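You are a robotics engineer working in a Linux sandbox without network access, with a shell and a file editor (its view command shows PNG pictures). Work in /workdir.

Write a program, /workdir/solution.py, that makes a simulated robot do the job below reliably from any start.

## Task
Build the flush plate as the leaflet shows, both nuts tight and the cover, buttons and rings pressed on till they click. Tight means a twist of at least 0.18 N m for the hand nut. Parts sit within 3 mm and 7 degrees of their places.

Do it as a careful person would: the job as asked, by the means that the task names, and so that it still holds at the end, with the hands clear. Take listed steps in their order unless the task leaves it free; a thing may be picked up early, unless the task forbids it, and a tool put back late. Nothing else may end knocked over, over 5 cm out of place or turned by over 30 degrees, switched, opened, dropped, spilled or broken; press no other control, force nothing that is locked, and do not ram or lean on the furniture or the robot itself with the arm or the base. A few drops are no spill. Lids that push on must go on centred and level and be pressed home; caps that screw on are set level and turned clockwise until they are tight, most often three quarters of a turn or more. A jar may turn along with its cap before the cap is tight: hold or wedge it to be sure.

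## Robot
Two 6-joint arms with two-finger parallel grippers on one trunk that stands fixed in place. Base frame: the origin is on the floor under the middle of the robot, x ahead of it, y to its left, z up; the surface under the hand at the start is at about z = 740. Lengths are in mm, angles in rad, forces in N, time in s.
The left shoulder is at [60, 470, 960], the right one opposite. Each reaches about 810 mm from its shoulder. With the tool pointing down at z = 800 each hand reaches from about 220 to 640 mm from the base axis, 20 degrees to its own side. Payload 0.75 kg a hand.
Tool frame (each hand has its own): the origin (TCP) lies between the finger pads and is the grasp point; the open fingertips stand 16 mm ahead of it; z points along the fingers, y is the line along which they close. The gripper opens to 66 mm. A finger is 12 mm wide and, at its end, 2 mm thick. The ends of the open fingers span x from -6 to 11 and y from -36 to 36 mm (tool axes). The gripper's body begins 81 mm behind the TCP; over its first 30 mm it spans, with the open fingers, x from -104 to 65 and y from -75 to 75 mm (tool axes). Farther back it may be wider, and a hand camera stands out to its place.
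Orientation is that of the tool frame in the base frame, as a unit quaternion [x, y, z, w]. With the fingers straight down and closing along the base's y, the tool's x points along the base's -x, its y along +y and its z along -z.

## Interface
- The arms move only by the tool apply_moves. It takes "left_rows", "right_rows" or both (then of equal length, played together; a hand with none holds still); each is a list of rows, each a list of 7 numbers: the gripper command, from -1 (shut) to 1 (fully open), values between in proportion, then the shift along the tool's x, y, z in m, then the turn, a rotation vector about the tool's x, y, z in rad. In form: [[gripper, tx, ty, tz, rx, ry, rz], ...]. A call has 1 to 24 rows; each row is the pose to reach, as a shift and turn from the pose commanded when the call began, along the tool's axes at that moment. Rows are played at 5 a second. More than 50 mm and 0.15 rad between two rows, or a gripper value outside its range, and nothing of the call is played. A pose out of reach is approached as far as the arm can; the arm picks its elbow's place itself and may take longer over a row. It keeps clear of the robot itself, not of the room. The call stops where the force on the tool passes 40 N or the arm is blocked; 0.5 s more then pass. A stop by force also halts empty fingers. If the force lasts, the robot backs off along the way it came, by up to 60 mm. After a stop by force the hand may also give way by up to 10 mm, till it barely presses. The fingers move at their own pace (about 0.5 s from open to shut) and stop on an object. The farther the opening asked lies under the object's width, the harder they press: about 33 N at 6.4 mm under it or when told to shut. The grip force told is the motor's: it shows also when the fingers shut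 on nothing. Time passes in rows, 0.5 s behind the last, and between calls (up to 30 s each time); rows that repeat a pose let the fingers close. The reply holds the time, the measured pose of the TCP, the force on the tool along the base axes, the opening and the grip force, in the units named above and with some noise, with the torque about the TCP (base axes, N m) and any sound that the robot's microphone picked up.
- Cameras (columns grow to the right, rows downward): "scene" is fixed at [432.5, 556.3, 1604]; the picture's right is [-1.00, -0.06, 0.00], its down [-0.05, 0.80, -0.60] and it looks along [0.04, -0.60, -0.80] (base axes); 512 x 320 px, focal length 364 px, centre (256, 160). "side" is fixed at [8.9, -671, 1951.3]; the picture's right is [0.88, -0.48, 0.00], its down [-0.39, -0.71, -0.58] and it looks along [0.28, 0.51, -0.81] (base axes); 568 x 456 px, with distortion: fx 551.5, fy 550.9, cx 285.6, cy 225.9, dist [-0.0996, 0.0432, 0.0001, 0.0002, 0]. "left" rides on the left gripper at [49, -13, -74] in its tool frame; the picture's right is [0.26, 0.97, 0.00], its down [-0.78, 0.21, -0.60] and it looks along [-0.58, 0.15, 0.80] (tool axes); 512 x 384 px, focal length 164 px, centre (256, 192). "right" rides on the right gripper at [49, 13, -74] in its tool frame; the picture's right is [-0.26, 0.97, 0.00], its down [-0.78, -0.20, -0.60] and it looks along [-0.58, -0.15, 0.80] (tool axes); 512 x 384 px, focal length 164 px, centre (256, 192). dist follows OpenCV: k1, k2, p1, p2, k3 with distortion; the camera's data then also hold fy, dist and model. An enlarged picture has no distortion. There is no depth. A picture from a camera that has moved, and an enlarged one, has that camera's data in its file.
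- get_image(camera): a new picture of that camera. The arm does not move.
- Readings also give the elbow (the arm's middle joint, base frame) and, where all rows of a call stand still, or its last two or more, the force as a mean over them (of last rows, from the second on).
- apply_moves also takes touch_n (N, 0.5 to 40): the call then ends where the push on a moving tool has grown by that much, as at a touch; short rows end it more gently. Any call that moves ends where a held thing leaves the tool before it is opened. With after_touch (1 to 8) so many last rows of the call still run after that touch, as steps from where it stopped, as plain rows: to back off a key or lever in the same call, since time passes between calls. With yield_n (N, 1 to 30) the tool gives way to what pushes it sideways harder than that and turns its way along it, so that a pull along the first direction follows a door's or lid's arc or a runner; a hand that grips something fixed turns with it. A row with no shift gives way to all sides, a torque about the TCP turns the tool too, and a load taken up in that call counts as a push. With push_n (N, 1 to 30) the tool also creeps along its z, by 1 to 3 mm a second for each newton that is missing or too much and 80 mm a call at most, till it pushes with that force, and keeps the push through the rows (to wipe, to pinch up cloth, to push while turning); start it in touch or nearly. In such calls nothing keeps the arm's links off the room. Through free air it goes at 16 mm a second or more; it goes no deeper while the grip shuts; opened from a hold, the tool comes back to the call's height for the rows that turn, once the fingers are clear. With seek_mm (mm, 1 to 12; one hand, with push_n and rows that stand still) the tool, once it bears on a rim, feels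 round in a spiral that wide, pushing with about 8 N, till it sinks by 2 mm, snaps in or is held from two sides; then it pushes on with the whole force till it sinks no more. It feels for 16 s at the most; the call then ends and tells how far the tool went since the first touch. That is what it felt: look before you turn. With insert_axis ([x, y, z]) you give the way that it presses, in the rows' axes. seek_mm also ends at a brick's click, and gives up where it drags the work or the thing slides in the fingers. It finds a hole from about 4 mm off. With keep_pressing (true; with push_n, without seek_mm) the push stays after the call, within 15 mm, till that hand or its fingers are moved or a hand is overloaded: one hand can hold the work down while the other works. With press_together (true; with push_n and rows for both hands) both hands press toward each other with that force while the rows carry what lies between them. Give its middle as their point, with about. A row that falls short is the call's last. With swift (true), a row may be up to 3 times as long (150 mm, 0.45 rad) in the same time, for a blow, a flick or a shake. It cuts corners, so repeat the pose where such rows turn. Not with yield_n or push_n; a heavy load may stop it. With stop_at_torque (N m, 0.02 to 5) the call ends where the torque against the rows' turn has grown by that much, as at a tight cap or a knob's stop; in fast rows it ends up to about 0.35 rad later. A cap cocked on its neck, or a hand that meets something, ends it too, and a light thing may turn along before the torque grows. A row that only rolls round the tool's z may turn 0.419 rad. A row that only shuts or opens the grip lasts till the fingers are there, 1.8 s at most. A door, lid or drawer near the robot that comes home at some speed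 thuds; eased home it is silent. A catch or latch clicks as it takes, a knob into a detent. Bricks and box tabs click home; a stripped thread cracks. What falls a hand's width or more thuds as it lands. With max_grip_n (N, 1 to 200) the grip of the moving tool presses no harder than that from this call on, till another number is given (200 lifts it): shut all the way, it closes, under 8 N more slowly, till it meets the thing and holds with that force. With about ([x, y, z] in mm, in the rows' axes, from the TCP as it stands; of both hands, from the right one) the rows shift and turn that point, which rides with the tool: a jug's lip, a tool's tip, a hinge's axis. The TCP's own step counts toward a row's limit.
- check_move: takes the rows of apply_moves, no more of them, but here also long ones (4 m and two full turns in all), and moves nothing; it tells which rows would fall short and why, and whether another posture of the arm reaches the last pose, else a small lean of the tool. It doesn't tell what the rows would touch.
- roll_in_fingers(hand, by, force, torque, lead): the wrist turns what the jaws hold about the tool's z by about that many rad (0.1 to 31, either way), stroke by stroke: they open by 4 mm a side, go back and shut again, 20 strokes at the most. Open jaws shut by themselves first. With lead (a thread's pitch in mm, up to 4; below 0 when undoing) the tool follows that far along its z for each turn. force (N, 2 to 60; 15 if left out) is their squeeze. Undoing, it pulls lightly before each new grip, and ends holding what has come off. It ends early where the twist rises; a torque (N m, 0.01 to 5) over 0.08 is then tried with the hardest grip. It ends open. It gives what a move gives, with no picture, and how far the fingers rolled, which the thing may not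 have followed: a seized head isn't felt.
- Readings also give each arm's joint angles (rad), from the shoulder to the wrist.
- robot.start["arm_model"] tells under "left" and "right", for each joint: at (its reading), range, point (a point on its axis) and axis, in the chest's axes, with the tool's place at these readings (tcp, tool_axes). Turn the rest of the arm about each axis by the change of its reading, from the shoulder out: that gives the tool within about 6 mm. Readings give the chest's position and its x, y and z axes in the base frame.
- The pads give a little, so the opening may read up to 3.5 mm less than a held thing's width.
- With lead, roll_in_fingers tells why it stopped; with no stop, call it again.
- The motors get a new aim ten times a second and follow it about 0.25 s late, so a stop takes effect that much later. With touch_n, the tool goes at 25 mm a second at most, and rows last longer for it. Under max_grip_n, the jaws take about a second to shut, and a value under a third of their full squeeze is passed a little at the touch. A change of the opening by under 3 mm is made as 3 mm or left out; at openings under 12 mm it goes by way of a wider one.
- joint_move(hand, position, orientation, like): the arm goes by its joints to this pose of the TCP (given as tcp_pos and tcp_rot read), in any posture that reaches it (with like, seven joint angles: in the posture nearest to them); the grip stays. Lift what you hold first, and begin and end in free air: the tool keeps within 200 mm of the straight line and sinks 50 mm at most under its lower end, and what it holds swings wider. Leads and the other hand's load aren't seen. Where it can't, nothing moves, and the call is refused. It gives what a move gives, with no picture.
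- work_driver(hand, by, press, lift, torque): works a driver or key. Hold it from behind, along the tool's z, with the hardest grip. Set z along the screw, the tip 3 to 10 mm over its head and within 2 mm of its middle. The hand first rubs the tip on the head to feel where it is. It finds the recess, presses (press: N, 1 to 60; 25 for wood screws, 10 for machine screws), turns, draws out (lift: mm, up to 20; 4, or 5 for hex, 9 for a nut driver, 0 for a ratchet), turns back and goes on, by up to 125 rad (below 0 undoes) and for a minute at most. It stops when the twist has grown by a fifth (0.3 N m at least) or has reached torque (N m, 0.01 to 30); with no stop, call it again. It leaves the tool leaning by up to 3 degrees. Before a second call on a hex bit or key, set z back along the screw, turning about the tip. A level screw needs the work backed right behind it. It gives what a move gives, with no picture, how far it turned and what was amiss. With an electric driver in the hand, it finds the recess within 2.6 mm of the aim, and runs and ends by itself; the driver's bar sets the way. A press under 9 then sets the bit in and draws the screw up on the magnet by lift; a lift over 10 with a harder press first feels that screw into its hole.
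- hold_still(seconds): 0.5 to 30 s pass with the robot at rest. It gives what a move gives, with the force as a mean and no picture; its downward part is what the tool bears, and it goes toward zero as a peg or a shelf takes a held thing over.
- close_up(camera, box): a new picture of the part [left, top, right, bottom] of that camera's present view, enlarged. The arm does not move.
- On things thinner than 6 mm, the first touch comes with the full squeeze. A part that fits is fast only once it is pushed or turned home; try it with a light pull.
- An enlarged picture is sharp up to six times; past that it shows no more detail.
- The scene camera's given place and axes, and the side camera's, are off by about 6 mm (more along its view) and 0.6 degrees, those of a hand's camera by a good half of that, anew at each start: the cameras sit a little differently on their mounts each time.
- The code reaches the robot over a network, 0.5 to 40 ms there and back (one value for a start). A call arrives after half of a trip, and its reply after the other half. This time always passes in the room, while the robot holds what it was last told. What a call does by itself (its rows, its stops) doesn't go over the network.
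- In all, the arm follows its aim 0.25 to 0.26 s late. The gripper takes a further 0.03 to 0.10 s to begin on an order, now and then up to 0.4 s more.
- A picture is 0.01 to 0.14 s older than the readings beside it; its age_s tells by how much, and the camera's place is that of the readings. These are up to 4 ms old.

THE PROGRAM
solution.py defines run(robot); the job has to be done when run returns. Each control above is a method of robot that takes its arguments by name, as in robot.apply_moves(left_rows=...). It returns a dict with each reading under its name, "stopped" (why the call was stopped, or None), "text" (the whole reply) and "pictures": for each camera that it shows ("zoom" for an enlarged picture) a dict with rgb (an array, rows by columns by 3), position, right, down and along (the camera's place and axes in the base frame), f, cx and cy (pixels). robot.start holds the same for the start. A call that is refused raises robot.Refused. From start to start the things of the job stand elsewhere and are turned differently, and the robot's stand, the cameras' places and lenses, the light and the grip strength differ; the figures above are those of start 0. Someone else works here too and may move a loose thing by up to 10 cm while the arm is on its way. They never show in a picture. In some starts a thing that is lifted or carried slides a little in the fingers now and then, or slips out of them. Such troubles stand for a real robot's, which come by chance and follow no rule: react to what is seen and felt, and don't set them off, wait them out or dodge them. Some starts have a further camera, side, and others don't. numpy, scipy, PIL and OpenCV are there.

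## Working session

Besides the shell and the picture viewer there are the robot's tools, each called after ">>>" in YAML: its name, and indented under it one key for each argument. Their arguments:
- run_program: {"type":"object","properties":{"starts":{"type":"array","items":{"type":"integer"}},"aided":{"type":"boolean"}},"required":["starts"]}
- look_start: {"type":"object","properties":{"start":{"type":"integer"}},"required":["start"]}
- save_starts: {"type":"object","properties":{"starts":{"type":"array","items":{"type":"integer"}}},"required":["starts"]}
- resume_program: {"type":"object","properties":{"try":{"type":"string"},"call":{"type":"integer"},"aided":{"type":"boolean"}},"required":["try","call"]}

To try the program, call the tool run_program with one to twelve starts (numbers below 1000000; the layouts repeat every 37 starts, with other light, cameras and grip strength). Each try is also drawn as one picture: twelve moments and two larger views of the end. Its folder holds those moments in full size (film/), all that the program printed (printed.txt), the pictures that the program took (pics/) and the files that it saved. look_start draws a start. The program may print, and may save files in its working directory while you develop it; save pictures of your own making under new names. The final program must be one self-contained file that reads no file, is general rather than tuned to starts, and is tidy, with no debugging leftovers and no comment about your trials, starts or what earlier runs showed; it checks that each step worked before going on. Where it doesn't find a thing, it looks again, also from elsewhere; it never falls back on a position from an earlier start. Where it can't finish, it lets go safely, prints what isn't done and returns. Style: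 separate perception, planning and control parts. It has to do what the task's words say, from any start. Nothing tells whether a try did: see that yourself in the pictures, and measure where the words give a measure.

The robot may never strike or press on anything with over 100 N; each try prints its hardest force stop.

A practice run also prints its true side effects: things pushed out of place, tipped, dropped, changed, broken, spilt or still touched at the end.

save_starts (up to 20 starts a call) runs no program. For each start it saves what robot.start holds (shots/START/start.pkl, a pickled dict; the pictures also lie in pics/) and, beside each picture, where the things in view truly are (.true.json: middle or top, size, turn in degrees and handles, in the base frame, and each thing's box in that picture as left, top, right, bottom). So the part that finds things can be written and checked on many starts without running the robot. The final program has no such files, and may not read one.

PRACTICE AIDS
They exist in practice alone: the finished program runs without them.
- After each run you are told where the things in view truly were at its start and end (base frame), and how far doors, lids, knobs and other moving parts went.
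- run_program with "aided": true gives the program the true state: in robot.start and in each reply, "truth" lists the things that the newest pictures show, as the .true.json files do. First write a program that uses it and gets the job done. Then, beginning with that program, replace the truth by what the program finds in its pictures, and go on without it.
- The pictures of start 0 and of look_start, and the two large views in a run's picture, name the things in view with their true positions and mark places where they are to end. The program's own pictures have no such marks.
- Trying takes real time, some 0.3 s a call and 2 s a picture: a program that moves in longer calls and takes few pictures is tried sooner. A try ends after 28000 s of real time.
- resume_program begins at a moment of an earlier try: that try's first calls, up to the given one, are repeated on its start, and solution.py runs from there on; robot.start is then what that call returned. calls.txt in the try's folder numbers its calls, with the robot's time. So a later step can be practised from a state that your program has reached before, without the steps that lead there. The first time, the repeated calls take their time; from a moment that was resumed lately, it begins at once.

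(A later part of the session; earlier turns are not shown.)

```bash
cd /workdir && cat src/c_kin.py src/d_see.py
```

```text
class Linkage:
    """Closed-form kinematics of one arm, in the base frame.

    The joints are: waist, shoulder, elbow, forearm roll, wrist pitch and hand roll. All are zero
    with the arm stretched out level along x; the pitches count downward."""

    TOOL = np.array([[0.0, 0, 1], [0, 1, 0], [-1, 0, 0]])

    def __init__(self, model, chest):
        self.used = [k for k, (low, high) in enumerate(model['range']) if high > low]
        points, tcp = np.array(model['point']) + chest, np.array(model['tcp']) + chest
        self.shoulder = points[1]
        self.upper = norm(points[3] - points[1])
        self.fore = norm(points[5] - points[3])
        self.hand = norm(tcp - points[5])
        q = self.inverse(frame(tcp, np.transpose(model['tool_axes'])))
        self.sign = np.sign((self.chain(q)[2] * np.array(model['axis'])[self.used]).sum(1))
        self.zero = q - self.sign * np.array(model['at'])[self.used]
        self.low, self.high = np.sort(self.sign * np.array(model['range'])[self.used].T + self.zero, axis=0)

    def chain(self, q):
        """The tool's pose, and a point on and the direction of each joint's axis."""
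        rotation, point, points, axes = np.eye(3), self.shoulder, [], []
        for angle, axis, length in zip(q, (Z, Y, Y, X, Y, X), (0, self.upper, self.fore, 0, self.hand, 0)):
            points.append(point)
            axes.append(rotation @ axis)
            rotation = rotation @ turn(axis * angle)
            point = point + rotation[:, 0] * length
        return frame(point, rotation @ self.TOOL), np.array(points), np.array(axes)

    def forward(self, q):
        return self.chain(q)[0]

    def jacobian(self, q, point=None):
        """Step of the tool, about a point that rides with it, per turn of each joint."""
        pose, points, axes = self.chain(q)
        point = pose[:3, 3] if point is None else point
        return np.vstack([np.cross(axes, point - points).T, axes.T])

    def stretch(self, pose):
        """Distance from the shoulder to the wrist."""
        return norm(pose[..., :3, 3] - pose[..., :3, 2] * self.hand - self.shoulder, axis=-1)

    def inverse(self, pose):
        x, y, z = pose[:3, 3] - pose[:3, 2] * self.hand - self.shoulder
        cosine = (x * x + y * y + z * z - self.upper ** 2 - self.fore ** 2) / (2 * self.upper * self.fore)
        waist, elbow = np.arctan2(y, x), np.arccos(np.clip(cosine, -1, 0.999))
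        shoulder = -np.arctan2(z, np.hypot(x, y)) - np.arctan2(self.fore * np.sin(elbow),
                                                               self.upper + self.fore * np.cos(elbow))
        r = (turn(Z * waist) @ turn(Y * (shoulder + elbow))).T @ pose[:3, :3] @ self.TOOL.T
        return np.array([waist, shoulder, elbow, np.arctan2(r[1, 0], -r[2, 0]),
                         np.arccos(np.clip(r[0, 0], -1, 1)), np.arctan2(r[0, 1], r[0, 2])])

    def fuse(self, pose, angles):
        """Joint angles that agree best with a reading of the tool's pose and of the joints."""
        q = self.sign * np.array(angles)[self.used] + self.zero
        weight = np.r_[[1 / 0.06] * 3, [1 / 0.0006] * 3]
        rows = np.vstack([self.jacobian(q) * weight[:, None], np.eye(6) / 0.0008])
        misfit = np.r_[step_between(self.forward(q), pose) * weight, np.zeros(6)]
        return q + np.linalg.lstsq(rows, misfit, rcond=None)[0]


def pointing(heading, tilt):
    """Tool orientation: the fingers close level and lean toward the heading by the tilt."""
    return turn(Z * heading) @ turn(-Y * tilt) @ np.diag([-1.0, 1, -1])


# ======================================================================================
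# Perception
# ======================================================================================

class Picture:
    """A picture with its pinhole camera. `told` is the camera's pose as the robot gives it,
    `screens` are bodies that hide things in this picture alone, and `wood` is the board's colour."""

    def __init__(self, data):
        left, _, right = np.linalg.svd(np.transpose([data['right'], data['down'], data['along']]))
        self.told = frame(data['position'], left @ right)
        self.pose = self.told
        self.rgb = data['rgb'].astype(np.float32)
        self.focal, self.centre = data['f'], np.array([data['cx'], data['cy']]) - 0.5
        self.size = np.array(self.rgb.shape[1::-1])
        self.screens, self.wood, self._edge_maps = [], None, {}

    def project(self, points):
        """Pixels and depths of points."""
        local = put(inv(self.pose), points)
        return local[..., :2] / np.maximum(local[..., 2:], 1e-3) * self.focal + self.centre, local[..., 2]

    def inside(self, pixels, margin=3):
        return ((pixels > margin) & (pixels < self.size - 1 - margin)).all(-1)

    def shows(self, points, bodies=()):
        """Which points lie in the picture, hidden by nothing."""
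        pixels, depth = self.project(points)
        shown = self.inside(pixels) & (depth > 15)
        shown[shown] = in_sight(self.pose[:3, 3], points[shown], [*bodies, *self.screens])
        return shown

    def colours(self, points):
        """Logarithms of the colours at a two-dimensional array of points."""
        pixels = self.project(points)[0]
        return np.log(np.concatenate([lookup(self.rgb, some) for some in np.array_split(pixels, len(pixels) // 2000 + 1)]) + 8)

    def likeness(self, points, colour):
        """For each row of points, how well they have a colour (0 to 1)."""
        tints = (self.colours(points) - self.wood) @ np.array([[1 / 3, 1, 0], [1 / 3, -1, -1], [1 / 3, 0, 1]])
        return np.exp(-0.5 * (((tints - colour[0]) / colour[1]) ** 2).sum(-1)).mean(-1)

    def flow(self, points, centre):
        """How the pixels of points move per step of those points about a centre."""
        axes, local = self.pose[:3, :3].T, put(inv(self.pose), points)
        shift = (axes[:2] - (local[:, :2] / local[:, 2:])[:, :, None] * axes[2]) * (self.focal / local[:, 2, None, None])
        return np.concatenate([shift, np.cross((points - centre)[:, None], shift)], 2)

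    def edge_map(self, blur):
        """Edge strength, levelled out, as a vector of twice the edge normal's angle."""
        if blur not in self._edge_maps:
            scale = max(0.8, blur / 3)
            smooth = cv2.GaussianBlur(np.log(self.rgb + 24), (0, 0), scale)
            across, down = cv2.Sobel(smooth, cv2.CV_32F, 1, 0) / 8, cv2.Sobel(smooth, cv2.CV_32F, 0, 1) / 8
            xx, yy, xy = [(a * b) @ np.ones(3, np.float32) for a, b in ((across, across), (down, down), (across, down))]
            levelled = np.dstack([xx - yy, 2 * xy]) / (xx + yy + (0.06 / scale) ** 2)[..., None]
            self._edge_maps[blur] = cv2.GaussianBlur(levelled, (0, 0), blur * 0.7)
        return self._edge_maps[blur]

    def find_edges(self, pixels, normals, reach):
        """Offset along its normal of the best edge near each pixel, and trust in it (0 to 1)."""
        half = int(np.ceil(2 * (reach + 3)))
        offsets = np.arange(-half, half + 1) * 0.5
        line, along = pixels[:, None] + offsets[:, None] * normals[:, None], normals[:, None, ::-1] * (-1, 1)
        profile = np.mean([lookup(self.rgb, line + k * along, cv2.BORDER_REPLICATE) for k in range(-2, 3)], axis=0)
        slope = 2 * norm(gaussian_filter1d(profile, 1.4, axis=1, order=1), axis=2) / (profile.mean((1, 2))[:, None] + 30)
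        before, here, after = slope[:, :-2], slope[:, 1:-1], slope[:, 2:]
        offsets = offsets[1:-1]
        merit = np.sqrt(here) * np.exp(-0.7 * (offsets / reach) ** 2) * ((here >= before) & (here > after)
                                                                         & (np.abs(offsets) <= reach))
        best = np.arange(len(pixels)), merit.argmax(1)
        before, here, after, found = before[best], here[best], after[best], merit[best] > 0
        fine = 0.25 * (before - after) / np.minimum(before - 2 * here + after, -1e-9)
        return (offsets[best[1]] + fine) * found, found * here ** 2 / (here ** 2 + 0.04 ** 2)


def lookup(image, pixels, border=cv2.BORDER_CONSTANT):
    """Interpolated values of an image at a two-dimensional array of pixels."""
    return cv2.remap(image, np.asarray(pixels, np.float32), None, cv2.INTER_LINEAR, borderMode=border)


def in_sight(eye, points, bodies, own=None):
    """Which points no body hides. The points may lie on the surface of the body `own`."""
    rays, free = unit(points - eye), np.ones(len(points), bool)
    for body in bodies:
        back = inv(body.pose)
        hit = body.shape.first_hit(put(back, eye), rays @ back[:3, :3].T, 1.2 if body is own else 0)
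        free &= hit > norm(points - eye, axis=1) - 1.5
    return free


class Outline:
    """The samples of some bodies' edges that a picture should show, about `spacing` pixels apart."""

    def __init__(self, picture, bodies, screens=(), spacing=4.0):
        eye, parts = picture.pose[:3, 3], []
        for body in bodies:
            local_eye = put(inv(body.pose), eye)
            samples = body.shape.samples(local_eye)
            a, b = [((local_eye - samples[:, :3]) * samples[:, k:k + 3]).sum(1) > 0 for k in (6, 9)]
            weights = np.where(a & b, samples[:, 13], a | b)
            points = put(body.pose, samples[:, :3])
            pixels, depth = picture.project(points)
            tangent = (picture.project(points + 0.01 * samples[:, 3:6] @ body.pose[:3, :3].T)[0] - pixels) * 100
            length = norm(tangent, axis=1) + 1e-9
            every = 2 ** np.clip(np.round(np.log2(spacing / (length * samples[:, 12]))), 0, 8)
            keep = np.flatnonzero((weights > 0) & (depth > 15) & picture.inside(pixels)
                                  & (samples[:, 14] % every == every // 2) & (length * depth > 0.25 * picture.focal))
            if len(keep):
                keep = keep[in_sight(eye, points[keep], [*bodies, *screens, *picture.screens], body)]
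            parts.append((points[keep], pixels[keep], unit(tangent[keep, ::-1] * (1, -1)), weights[keep],
                          picture.focal / depth[keep]))
        self.picture = picture
        self.points, self.pixels, self.normals, self.weights, self.scale = map(np.concatenate, zip(*parts))

    def agreement(self, pixels, blur):
        """For each set of pixels (sets x samples x 2), the sum of the edges that fit the samples."""
        x, y = self.normals.T
        wanted = (np.c_[x * x - y * y, 2 * x * y] * self.weights[:, None]).astype(np.float32).ravel()
        return np.concatenate([lookup(self.picture.edge_map(blur), some).reshape(len(some), -1) @ wanted
                               for some in np.array_split(pixels, len(pixels) // 2000 + 1)])


class Match:
    """Lays the edges of bodies on those in pictures, by one step of them all about a centre.

    `cov` is the covariance of that step beforehand. `riders` move along and `screens` stay; both
    only hide edges. Afterwards `step` is the best step, `information` its inverse covariance as
    the pictures alone give it, `share` the part of the visible edges that was found and `count`
    the number of samples."""

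    def __init__(self, pictures, bodies, cov, centre, screens=(), riders=(), seed=0):
        self.pictures, self.bodies, self.riders, self.screens = pictures, bodies, riders, list(screens)
        self.rng = np.random.default_rng(seed)
        self.centre, self.cov = np.array(centre, float), cov + np.eye(6) * 1e-12
        self.step, self.information, self.share, self.count = np.zeros(6), np.zeros((6, 6)), 0.0, 0
        for shrink in (1.0, 0.35):
            self._search(np.linalg.cholesky(self.cov) * shrink)
        for width in (10, 6, 4, 4):
            self._refine(width)

    def moved(self, pose):
        return nudged(pose, self.step, self.centre)

    def _outlines(self, spacing):
        bodies, riders = [[Body(b.shape, self.moved(b.pose)) for b in group] for group in (self.bodies, self.riders)]
        outlines = [Outline(picture, bodies, riders + self.screens, spacing) for picture in self.pictures]
        return [(o, o.picture.flow(o.points, self.centre + self.step[:3])) for o in outlines if len(o.points) > 5]

    def _search(self, root):
        """Random search that narrows down while the edge maps sharpen."""
        views = [(o, (flow @ root).astype(np.float32)) for o, flow in self._outlines(7)]
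        sways = [np.sqrt((flow ** 2).sum((1, 2)).mean()) for _, flow in views]
        if not views or max(sways) < 2:
            return
        mean, width, best = np.zeros(6), np.eye(6), np.zeros((1, 6))
        for sharpening in (3, 4.5, 6, 9, 13):
            tries = np.vstack([best, mean + self.rng.standard_normal((1000, 6)) @ width.T]).astype(np.float32)
            score = 0
            for (outline, flow), sway in zip(views, sways):
                blur = 1.5 * 2 ** (np.clip(np.round(2 * np.log2(sway / sharpening / 1.5)), 0, 5) / 2)
                pixels = (tries @ flow.reshape(-1, 6).T).reshape(len(tries), -1, 2) + outline.pixels.astype(np.float32)
                score = score + outline.agreement(pixels, blur)
            best = tries[np.argsort(0.004 * abs(score.max()) * (tries ** 2).sum(1) - score)[:30]]
            mean, width = best[:10].mean(0), np.linalg.cholesky(np.cov(best.T) * 1.2 + 1e-4 * np.eye(6))
        self.step = self.step + root @ best[0]

    def _refine(self, width):
        """Robust least squares on the nearest edges, within `width` times their usual misfit."""
        rows = []
        for outline, flow in self._outlines(4):
            usual = np.hypot(0.35, 0.1 * np.median(outline.scale))
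            offsets, trust = outline.picture.find_edges(outline.pixels, outline.normals, width * usual)
            rows.append((np.einsum('ni,nij->nj', outline.normals, flow) / usual, offsets / usual, trust, outline.weights))
        if not rows:
            return
        slopes, offsets, trust, weights = map(np.concatenate, zip(*rows))
        prior, change = np.linalg.inv(self.cov), np.zeros(6)
        for _ in range(6):
            misfit = offsets - slopes @ change
            # Neighbouring samples err alike, so each counts for a fifth.
            pull = slopes.T * (0.2 * weights * trust / (1 + (3.5 * misfit / width) ** 2) ** 2)
            change = np.linalg.solve(pull @ slopes + prior, pull @ offsets - prior @ self.step)
        self.step, self.information, self.count = self.step + change, pull @ slopes, len(misfit)
        self.share = ((np.abs(misfit) < 1.7) * trust * weights).sum() / weights.sum()

    @property
    def cov_after(self):
        return np.linalg.inv(self.information + np.linalg.inv(self.cov))


def board_places(pictures, bodies, height):
    """Likely poses of the work frame in the base frame, the best first, from far pictures."""
    xs, ys, yaws = np.arange(300, 700, 8.0), np.arange(-260, 260, 8.0), np.radians(np.arange(-12, 13, 3))
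    places = np.stack(np.meshgrid(xs, ys, [height], indexing='ij'), -1).reshape(-1, 1, 3)
    middle, score = places.mean((0, 1)), np.zeros((len(yaws), len(places)))
    for picture, blur in pictures:
        for k, yaw in enumerate(yaws):
            picture.pose = picture.told
            outline = Outline(picture, [Body(b.shape, level(*middle, yaw) @ b.pose) for b in bodies], spacing=8)
            if len(outline.points):
                score[k] += outline.agreement(picture.project(outline.points - middle + places)[0], blur)
    score = score.reshape(len(yaws), len(xs), len(ys))
    peaks = np.argwhere(score == maximum_filter(score, (5, 7, 7)))
    peaks = peaks[np.argsort(-score[tuple(peaks.T)])]
    return [(level(xs[i], ys[j], height, yaws[k]), score[k, i, j]) for k, i, j in peaks[:5]]


def scan_for(kind, attitude, places, spacing, pictures, shown):
    """How well pictures show a part in an attitude at each of some places, by its colour and its
    edges. `shown` tells for each picture and place how much that picture counts."""
    core, colours, edges = put(attitude, kind.core), np.zeros(shown.shape), np.zeros(shown.shape)
    for picture, weights, row in zip(pictures, shown, colours):
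        some = np.flatnonzero(weights)
        if len(some):
            row[some] = picture.likeness(places[some, None] + core[::3], kind.colour)
    colour = (colours * shown).sum(0) / (shown.sum(0) + 0.1)
    likely = np.flatnonzero(colour > 0.3)
    patches = np.unique(places[likely, :2] // (40 + 0.6 * kind.radius), axis=0, return_inverse=True)[1].ravel()
    for patch in np.unique(patches):
        for picture, weights, row in zip(pictures, shown, edges):
            some = likely[(patches == patch) & (weights[likely] > 0)]
            if len(some):
                middle = places[some].mean(0)
                outline = Outline(picture, [Body(kind.shape, shifted(attitude, middle))], spacing=2 + kind.radius / 5)
                if len(outline.points) > 8:
                    blur = 1.5 * 2 ** (np.clip(np.round(2 * np.log2(0.5 * spacing * outline.scale[0])), 0, 6) / 2)
                    pixels = picture.project(outline.points - middle + places[some, None])[0]
                    row[some] = outline.agreement(pixels, blur) / outline.weights.sum()
    return (edges * np.sqrt(colours) * shown).sum(0) / (shown.sum(0) + 0.3)


class Calibration:
    """Where one hand truly is in the work frame, learnt from where its camera is found to be.

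    The unknowns are the work frame's place and turn (4), an offset of each joint (6) and the
    error of the camera's mount (6). What they leave over varies smoothly with the posture, and
    drifts from sight to sight, since the plate and the board lie loose."""

    LEFT_OVER, JITTER, REACH = spread(0.8, 0.005), spread(0.1, 0.0007), 0.4
    DRIFT, JUMP = spread((0.25, 0.25, 0.12), (0.0003, 0.0003, 0.0008)), spread((8, 8, 2), (0.008, 0.008, 0.02))

    def __init__(self, link, place, mount, mount_cov):
        self.link, self.mount = link, mount
        self.guess = np.r_[place[:3, 3], yaw_of(place), np.zeros(12)]
        self.prior = np.diag(np.r_[14, 14, 2, 0.03, [0.03] * 6, np.zeros(6)] ** 2)
        self.prior[10:, 10:] = mount_cov
        self.values, self.sights, self.drifted = self.guess, [], 0
        self.postures, self.slopes = np.zeros((0, 6)), np.zeros((0, 16))
        self.pulls, self.inverse = np.zeros((0, 6)), np.zeros((0, 0))

    @property
    def base(self):
        """The base frame in the work frame."""
        return inv(level(*self.values[:4]))

    @property
    def camera_in_tool(self):
        return nudged(self.mount, self.values[10:])

    def _nominal(self, q):
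        """The camera's pose by the unknowns alone, and its slopes in them."""
        base, q = self.base, q + self.values[4:10]
        tool = self.link.forward(q)
        camera = tool @ self.camera_in_tool
        axes, tool_axes = np.kron(np.eye(2), base[:3, :3]), np.kron(np.eye(2), tool[:3, :3])
        place = -np.c_[np.eye(6)[:, :3], np.r_[np.cross(Z, camera[:3, 3] - self.values[:3]), Z]]
        return base @ camera, axes @ np.hstack([place, self.link.jacobian(q, camera[:3, 3]), tool_axes])

    def _likeness(self, q):
        return np.exp(-0.5 * ((self.postures - q) ** 2).sum(1) / self.REACH ** 2)

    def camera(self, q):
        nominal = self.base @ self.link.forward(q + self.values[4:10]) @ self.camera_in_tool
        return nudged(nominal, self.LEFT_OVER @ (self._likeness(q) @ self.pulls))

    def camera_cov(self, q):
        slopes = self._nominal(q)[1]
        shared = slopes @ self.prior @ self.slopes.T + np.kron(self._likeness(q), self.LEFT_OVER)
        return slopes @ self.prior @ slopes.T + self.LEFT_OVER + self.JITTER - shared @ self.inverse @ shared.T

    def tool(self, q):
        return self.camera(q) @ inv(self.camera_in_tool)

    def true_joints(self, tool):
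        return self.link.inverse(inv(self.base) @ tool)

    def joints(self, tool, rounds=2):
        """The joint readings at which the tool has this pose."""
        q = self.true_joints(tool) - self.values[4:10]
        for _ in range(rounds):
            q = self.true_joints(tool @ inv(self.tool(q)) @ self.base @ self.link.forward(q + self.values[4:10]))
            q = q - self.values[4:10]
        return q

    def learn(self, q, camera, information, jumped=False):
        """Takes in that the camera was found at this pose while the joints read q."""
        self.drifted = self.drifted + (self.JUMP if jumped else self.DRIFT)
        self.sights.append((q, camera, np.linalg.inv(information + np.linalg.inv(spread(50, 0.3))) + self.JITTER,
                            self.drifted))
        if len(self.sights) > 36:
            postures = np.array([sight[0] for sight in self.sights])
            del self.sights[np.argmin([norm(postures[k + 1:] - postures[k], axis=1).min() for k in range(32)])]
        self.postures = np.array([sight[0] for sight in self.sights])
        since = [self.drifted - sight[3] for sight in self.sights]
        noise = np.kron([self._likeness(posture) for posture in self.postures], self.LEFT_OVER)
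        noise += np.block([[np.minimum(a, b) for a in since] for b in since])
        for k, sight in enumerate(self.sights):
            noise[6 * k:6 * k + 6, 6 * k:6 * k + 6] += sight[2]
        for _ in range(3 if len(self.sights) < 8 else 1):
            poses, slopes = zip(*[self._nominal(posture) for posture in self.postures])
            self.slopes = np.vstack(slopes)
            misfit = np.concatenate([step_between(pose, sight[1]) for pose, sight in zip(poses, self.sights)])
            self.inverse = np.linalg.inv(self.slopes @ self.prior @ self.slopes.T + noise)
            pulls = self.inverse @ (misfit + self.slopes @ (self.values - self.guess))
            self.values, self.pulls = self.guess + self.prior @ self.slopes.T @ pulls, pulls.reshape(-1, 6)
```

```bash
cd /workdir && cat src/d_tell.py src/e_plan.py
```

```text
SEARCHED = np.array([[-175.0, -460.0], [215.0, 440.0]])
SURE, DOUBTFUL = 0.42, 0.25  # evidence for a part


class Scene:
    """What is believed about the work place, and how the hands' pictures keep it up to date."""

    def __init__(self):
        self.plate, self.board, self.leaflet = Body(plate_shape()), Body(board_shape()), Body(leaflet_shape())
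        self.furniture = [Body(fixtures_shape()), Body(room_shape())]
        self.parts = parts_list()

    @property
    def fixed(self):
        return [self.plate, self.board, self.leaflet]

    @property
    def lying(self):
        """The parts that are known to lie somewhere, built in or loose."""
        return [part for part in self.parts if part.pose is not None]

    def things(self, but=None):
        return self.fixed + [part for part in self.lying if part is not but]

    def obstacles(self, but=None):
        return self.things(but) + self.furniture

    @staticmethod
    def hand(arm):
        """The fingers of a hand and what they hold."""
        bodies = [Body(fingers_shape(arm.gap), arm.pose)]
        return bodies + [Body(arm.load.shape, arm.pose @ arm.hold)] if arm.load else bodies

    def locate(self, arm, pictures, close=False):
        """Finds the camera in the work frame; from close by, by the assembly alone."""
        if not close and len(arm.calibration.sights) < 3:
            self.locate(arm, pictures, close=True)
        marks = [self.plate] + [part for part in self.lying if part.seated and part.kind is not SPRING]
        marks += [] if close else [self.board, self.leaflet]
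        others, camera = [body for body in self.things() if body not in marks], pictures[-1].pose
        cov = arm.calibration.camera_cov(arm.q) * 1.5 + spread(0.5, 0.001)
        vague = np.trace(cov[:3, :3]) > 10 ** 2
        match, jumped = None, False
        for attempt in range(8 if vague else 3):
            wider = attempt > (3 if vague else 0)
            trial = Match(pictures, marks, cov + wider * Calibration.JUMP, camera[:3, 3], self.hand(arm), others, attempt)
            if match is None or trial.share > match.share + 0.06 * wider:
                match, jumped = trial, wider
            if match.share > 0.55 and attempt >= 2 * vague:
                break
        if match.share > (0.5 if vague or jumped else 0.3):
            arm.calibration.learn(arm.q, inv(match.moved(np.eye(4))) @ camera, match.information, jumped)
        for picture in pictures:
            picture.pose = arm.calibration.camera(arm.q)
        return match

    def match_part(self, pictures, part, shift, tilt):
        """Matches a part that lies as believed, give or take these shifts and tilts."""
        cov = spread(shift, (tilt, tilt, 0.03 if not part.kind.round or tilt_of(part.pose) > 0.05 else 0))
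        return Match(pictures, [part], cov, put(part.pose, part.kind.middle), self.things(part))

    def match_load(self, arm, pictures, slide):
        """Matches what a hand holds. It can slide along the pads and pivot between them, and may
        have done so by much more than expected."""
        fingers, load = self.hand(arm)
        axes, best = np.kron(np.eye(2), fingers.pose[:3, :3]), None
        for picture in pictures:
            picture.screens = [fingers]
        for attempt, width in enumerate((slide, 3, 3, 7, 7)):
            cov = axes @ spread((width, 0.4, width), (0.012, 0.03 * width, 0.012)) @ axes.T
            match = Match(pictures, [load], cov, put(fingers.pose, PINCH), self.things(), seed=attempt)
            if best is None or match.share > best.share + 0.04:
                best = match
            if best.share > 0.65:
                break
        return best

    def prepare(self, arm, picture):
        """Readies a picture for searching: notes where the hand was, and the board's colour."""
        picture.screens = self.hand(arm)
        points = grid(BOARD[0], (100, BOARD[1, 1]), 8).reshape(-1, 2) @ np.eye(2, 3)
        points = points[picture.shows(points, self.things(self.board))]
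        if len(points) > 40:
            colours = picture.colours(points[None])[0]
            warmth = colours[:, 0] - colours[:, 2]
            arm.wood = np.median(colours[warmth >= np.median(warmth)], axis=0)
        picture.wood = arm.wood
        return picture

    def evidence(self, pictures, kind, pose, bodies):
        """How surely pictures show a part near a pose (0 to 1, or None if none shows that place),
        and its best pose."""
        middle = put(pose, kind.middle)
        near = sorted((p for p in pictures if p.shows(put(pose, kind.core), bodies).mean() > 0.5),
                      key=lambda p: norm(p.pose[:3, 3] - middle) / p.focal)[:3]
        if not near:
            return None, pose
        cov = spread(2, 0.2) if tilt_of(pose) > 0.05 else spread((2, 2, 1), (0.01, 0.01, 0))
        match = Match(near, [Body(kind.shape, pose)], cov if kind.round else spread(5, (0.03, 0.03, 0.1)), middle, bodies)
        core = put(match.moved(pose), kind.core)
        colours = [p.likeness(core[None, shown], kind.colour) for p in near if (shown := p.shows(core, bodies)).any()]
        return match.share * min(1, 0.2 + 1.6 * np.mean(colours or [0])), match.moved(pose)

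    def review(self, pictures, reach=np.inf):
        """Forgets the places of those loose parts that pictures from near by do not show there."""
        for part in self.lying:
            near = [p for p in pictures if norm(p.pose[:3, 3] - part.pose[:3, 3]) < reach
                    and p.shows(put(part.pose, part.kind.core), self.things(part)).all()]
            if near and not part.seated and self.evidence(near, part.kind, part.pose, self.things(part))[0] < DOUBTFUL:
                part.lose()

    def resting_places(self, kind, region, spacing, heaped):
        """Points of a region on which a part may lie: on the wide flat tops, or also on other things."""
        cells = grid(*region, spacing).reshape(-1, 2)
        fitted = [part for part in self.lying if part.seated]
        cells = cells[relief(cells, self.furniture[1:] + [self.leaflet]) < 0]
        tops = relief(cells, [self.plate, self.board, *self.furniture, *fitted])
        floors = np.where(((cells > BOARD[0] - 2) & (cells < BOARD[1] + 2)).all(1), 0, COUNTER)
        floors = np.where((np.abs(cells) < PLATE_HALF).all(1), PLATE_TOP, floors)
        if any(part.kind is COVER for part in fitted):
            floors = np.where((np.abs(cells) < COVER_HALF).all(1), COVER_TOP, floors)
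        places = [np.c_[cells, floors + (8 if kind is BRACE else 0)]]
        if heaped:
            high = np.flatnonzero(tops > floors + 3)
            near = cKDTree(cells[high]).query(cells)[0] < kind.radius if len(high) else []
            places += [np.c_[cells, floors + height][near] for height in (-8, 6, 12, 18, 24, 30)]
        places = np.vstack(places)
        for part in self.lying:
            if not part.seated:
                local = put(inv(part.pose), places + kind.middle)
                inside = norm(local[:, :2], axis=1) < part.kind.radius if part.kind.round else part.shape.distance(local) < 0
                places = places[~inside]
        return places

    def search(self, pictures, kind, toppled=False, region=SEARCHED, heaped=False):
        """The likeliest poses of a part, other than those of the known ones, each after its evidence."""
        bodies, spacing = self.things(), 2.5 if kind.round else 6.0
        places = self.resting_places(kind, region, spacing, heaped)
        middles = places + kind.middle
        shown = np.array([p.shows(middles, bodies) * (p.focal / norm(middles - p.pose[:3, 3], axis=1)).clip(0, 1.5) ** 2
                          for p in pictures])
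        attitudes = kind.attitudes(toppled)
        scores = np.array([scan_for(kind, attitude, places, spacing, pictures, shown) for attitude in attitudes])
        found, least = [], 0.5 * scores.max(initial=0)
        while len(found) < (8 if toppled else 4) and scores.max(initial=0) > least:
            k, n = np.unravel_index(scores.argmax(), scores.shape)
            evidence, pose = self.evidence(pictures, kind, shifted(attitudes[k], places[n]), bodies)
            found.append((evidence or 0, pose))
            alike = [np.trace(other[:3, :3].T @ attitudes[k][:3, :3]) > 2.6 for other in attitudes]
            scores[np.ix_(alike, norm(places - places[n], axis=1) < 0.5 * kind.radius + 6)] = 0
        return sorted(found, key=lambda one: -one[0])


# ======================================================================================
# Planning
# ======================================================================================

LONGEST_STRETCH = 596.0
TRAVEL_HEIGHT = 80.0  # of the fingertips and of what they hold
STROKE_STEP = 0.135  # turn round a nut in one row
TRAVEL_STEP = np.array([0.06, 0.06, 0.1, 0.12, 0.12, 0.13])  # of each joint in one row


class Grip:
    """A way to hold a part: the tool's pose in the part's frame, and the width between the pads."""

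    def __init__(self, kind, pinch, tilt):
        x, y, heading, self.width, cost = pinch
        rotation = pointing(heading, tilt)
        height = kind.tips + 6 * np.cos(tilt) + 5 * abs(np.sin(tilt))
        self.tool = frame((x, y, height) - rotation @ PINCH, rotation)
        self.tilt, self.cost = tilt, cost + 2.5 * tilt ** 2
        self.opening = min(self.width + 14, 66)


def grips(kind):
    return [Grip(kind, pinch, tilt) for pinch in kind.pinches for tilt in np.radians(np.arange(-10, 51, 5))]


def room_for_tool(poses, gap, bodies):
    """The least room that the hand has at these poses, after an allowance that grows up the hand."""
    local = tool_points(gap)
    allowance = 0.07 * norm(local - PINCH, axis=1).clip(10, 150) - 0.7
    points = np.vstack([put(pose, local) for pose in poses])
    return (clearance(points, bodies).reshape(len(poses), -1) - allowance).min()


def stretch_strain(stretch):
    return np.where((stretch > 200) & (stretch < LONGEST_STRETCH), (np.maximum(stretch - 545, 0) / 42) ** 2, np.inf)


def strain(calibration, tool, force=0.0):
    """How hard it is for an arm to work at a pose, pressing down; infinite where it cannot."""
    link = calibration.link
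    cost = float(stretch_strain(link.stretch(inv(calibration.base) @ tool)))
    if np.isinf(cost):
        return cost
    q = calibration.true_joints(tool) - calibration.values[4:10]
    q[1] += 0.0025 * force
    if (q < link.low + 0.06).any() or (q > link.high - 0.03).any() or abs(q[3]) > 1.5 or q[4] < 0.25:
        return np.inf
    return cost + 0.15 * q[3] ** 2 + 0.12 * q[5] ** 2


def best_tool(calibration, tools, gap, bodies, limit=np.inf, force=0.0):
    """The cost and the best of some tool poses, each of which is to be reached from above."""
    best = limit, None
    for cost, k in sorted((strain(calibration, tool, force), k) for k, tool in enumerate(tools)):
        if cost >= best[0]:
            break
        room = room_for_tool([raised(tools[k], height) for height in (0, 12, 30)], gap, bodies)
        cost += 2 * max(0, 1 - room / 2) ** 2
        if room > 0 and cost < best[0]:
            best = cost, tools[k]
    return best if best[1] is not None else (np.inf, None)


def spun(kind, pose, tool_in_part):
    """The tool poses for all the turns of a part that come to the same."""
    return [pose @ level(0, 0, 0, spin) @ tool_in_part for spin in kind.spins]


class Move:
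    """One arm takes a part with a grip, at the tool pose `take`, and sets it down at `place`."""

    def __init__(self, arm, grip, take, place, cost):
        self.arm, self.grip, self.take, self.place, self.cost = arm, grip, take, place, cost


def plan_move(arms, kind, source, target, bodies):
    """The best move of a part from one pose to another, or None."""
    options = []
    for arm in arms:
        for grip in grips(kind):
            ends = [spun(kind, pose, grip.tool) for pose in (source, target)]
            least = grip.cost + sum(min(strain(arm.calibration, tool) for tool in tools) for tools in ends)
            options.append((least, len(options), arm, grip, ends))
    best = None
    for least, _, arm, grip, (takes, sets) in sorted(options):
        if least >= (best.cost if best else np.inf):
            break
        take_cost, take = best_tool(arm.calibration, takes, grip.opening, bodies + [Body(kind.shape, source)])
        if take is not None:
            cost = grip.cost + take_cost + best_tool(arm.calibration, sets, grip.width + 8, bodies)[0]
            if cost < (best.cost if best else np.inf):
                best = Move(arm, grip, take, target, cost)
    return best


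def free_places(kind, bodies):
    """Poses in which a part can stand on the board or on the back plate, and a cost for each."""
    cells, spots = grid(BOARD[0] - 100, BOARD[1] + 100, 2), grid(BOARD[0] + 36, BOARD[1] - 36, 8).reshape(-1, 2)
    heights, around = relief(cells, bodies), grid([-kind.radius] * 2, [kind.radius] * 2, 3).reshape(-1, 2)
    solids = [around[kind.shape.distance(np.c_[around, np.full(len(around), z)]) <= 0] for z in (1, kind.height - 4)]
    places, costs = [], []
    for floor in (0, PLATE_TOP):
        rooms = [2 * distance_transform_edt(heights < floor + z) - 1 for z in (1, 30 if kind is COVER else 1)]
        for yaw in np.arange(0, 2 * np.pi / len(kind.spins) - 0.01, np.pi / 12):
            under = [tuple(np.round((spots.T[:, :, None] + (turn(Z * yaw)[:2, :2] @ solid.T)[:, None]
                                     - cells[0, 0, :, None, None]) / 2).astype(int)) for solid in solids]
            room = np.minimum(*[room[covered].min(1) for room, covered in zip(rooms, under)])
            free = (room > 2.5) & ((heights[under[0]] > floor - 1).mean(1) > 0.75)
            places += [level(x, y, floor, yaw) for x, y in spots[free]]
            costs += list(1.5 * np.maximum(0, 1 - room[free] / 14))
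    return np.array(places).reshape(-1, 4, 4), np.array(costs)


def plan_relay(arms, kind, source, target, bodies):
    """A move to a free place from which the part can be taken on to its target, or None."""
    places, crowding = free_places(kind, bodies)
    costs = crowding.copy()
    for end in (source, target):
        least = np.full(len(places), np.inf)
        for arm in arms:
            for grip in grips(kind):
                cost = grip.cost + best_tool(arm.calibration, spun(kind, end, grip.tool), grip.opening, bodies)[0]
                if np.isfinite(cost):
                    tools = spun(kind, inv(arm.calibration.base) @ places, grip.tool)
                    least = np.minimum(least, cost + stretch_strain(arm.link.stretch(np.array(tools))).min(0))
        costs += least
    relays = []
    for _ in range(30):
        if len(relays) >= 4 or not np.isfinite(costs).any():
            break
        place, extra = places[costs.argmin()], crowding[costs.argmin()]
        costs[(norm(places[:, :3, 3] - place[:3, 3], axis=1) < 20) & (places[:, :3, 0] @ place[:3, 0] > 0.99)] = np.inf
        first = plan_move(arms, kind, source, place, bodies)
        second = first and plan_move(arms, kind, place, target, bodies)
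        if second:
            first.cost += second.cost + extra
            relays.append(first)
    return min(relays, key=lambda move: move.cost, default=None)


def plan_rest(arm, bodies):
    """A free place near by on which an arm can set down what it holds, or None."""
    kind = arm.load.kind
    places, costs = free_places(kind, bodies)
    costs += norm(places[:, :3, 3] - arm.pose[:3, 3], axis=1) / 200
    tools = np.array(spun(kind, inv(arm.calibration.base) @ places, inv(arm.hold)))
    costs += stretch_strain(arm.link.stretch(tools)).min(0)
    for place in places[np.argsort(costs)[:120:3]]:
        tools = spun(kind, raised(place, 3), inv(arm.hold))
        if best_tool(arm.calibration, tools, arm.gap + 8, bodies)[1] is not None:
            return place
    return None


def within_reach(calibration, pose, stretch=585):
    """The pose, drawn toward the shoulder as far as the arm would be stretched more than that."""
    wrist = pose[:3, 3] - pose[:3, 2] * calibration.link.hand - put(calibration.base, calibration.link.shoulder)
    return shifted(pose, -unit(wrist) * max(0, norm(wrist) - stretch))


def route(calibration, start, goal, points, bodies):
    """Joint postures that take the hand up, across and down. `points` ride with the tool."""
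    def room(postures):
        return [clearance(put(calibration.tool(q), points), bodies).min() for q in postures]

    ends = [within_reach(calibration, raised(pose, max(0, TRAVEL_HEIGHT - put(pose, points)[:, 2].min())), 592)
            for pose in (start, goal)]
    best = None
    for back in (0, 30, 60, 100, 150):
        aside = [within_reach(calibration, shifted(end, (-back, 0, back / 3))) for end in ends] if back else []
        stops = [calibration.joints(pose, 1) for pose in (start, ends[0], *aside, ends[1], goal)]
        legs = [np.linspace(a, b, int(np.abs((b - a) / TRAVEL_STEP).max()) + 2)[1:] for a, b in zip(stops, stops[1:])]
        lack = min(25, *room([stops[1], stops[-2]])) - min(room(np.vstack(legs[1:-1])))
        if best is None or lack < best[0]:
            best = lack, np.vstack(legs)
        if lack < 3:
            break
    return best[1]


def plan_strokes(arm, nut, bodies):
    """The cost and the tool poses of the best clockwise stroke round a nut at this pose."""
    shoulder = put(arm.calibration.base, arm.link.shoulder)
    headings = np.arctan2(*(nut[:3, 3] - shoulder)[1::-1]) - np.arange(-12, 13) * STROKE_STEP
    best = np.inf, None
    for tilt in np.radians(np.arange(0, 51, 5)):
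        tools = [level(*nut[:3, 3], heading) @ Grip(NUT, NUT.pinches[0], tilt).tool for heading in headings]
        strains = np.array([strain(arm.calibration, tool) for tool in tools])
        for k in np.flatnonzero(np.isfinite(strains)):
            if room_for_tool([tools[k]], 2 * NUT.radius + 14, bodies) < 0.5:
                strains[k] = np.inf
        for first in range(len(tools)):
            for last in range(first + 5, len(tools) + 1):
                cost = 40 / (last - first - 1) + 4 * tilt ** 2 + strains[first:last].max()
                if cost < best[0]:
                    best = cost, tools[first:last]
    return best


def view_pose(arm, target, bodies, distance=250, lean=0.8, aside=0.0):
    """A pose of the tool, leaning away from the shoulder, that has a point in the upper half of
    the camera's picture, which the fingers leave free."""
    target, calibration = np.array(target, float), arm.calibration
    heading = np.arctan2(*(target - put(calibration.base, arm.link.shoulder))[1::-1])
    rotation = pointing(heading + aside, lean)
    camera = rotation @ calibration.camera_in_tool[:3]
    pose = frame(target - camera[:, :3] @ unit((0, -0.5, 1)) * distance - camera[:, 3], rotation)
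    while room_for_tool([within_reach(calibration, pose)], arm.OPEN, bodies) < 25:
        pose = shifted(pose, (-10, 0, 3))
    return within_reach(calibration, pose)


def parking_pose(arm):
    side = np.sign(arm.link.shoulder[1])
    return arm.calibration.base @ frame(arm.link.shoulder + (220, -90 * side, 40), pointing(-0.4 * side, 0.1))


def plan_press(arms, spot, gap, bodies):
    """The arm and the tool's pose with which the fingertips best press down on a spot."""
    best = np.inf, None, None
    for arm in arms:
        for tilt in np.radians(np.arange(5, 51, 5)):
            rotations = [pointing(heading, tilt) for heading in np.arange(24) * np.pi / 12]
            tools = [frame(spot + 3 * Z - rotation @ TIP, rotation) for rotation in rotations]
            cost, tool = best_tool(arm.calibration, tools, gap, bodies, force=30)
            if cost + 4 * tilt ** 2 < best[0]:
                best = cost + 4 * tilt ** 2, arm, raised(tool, -3)
    return best[1:]
```

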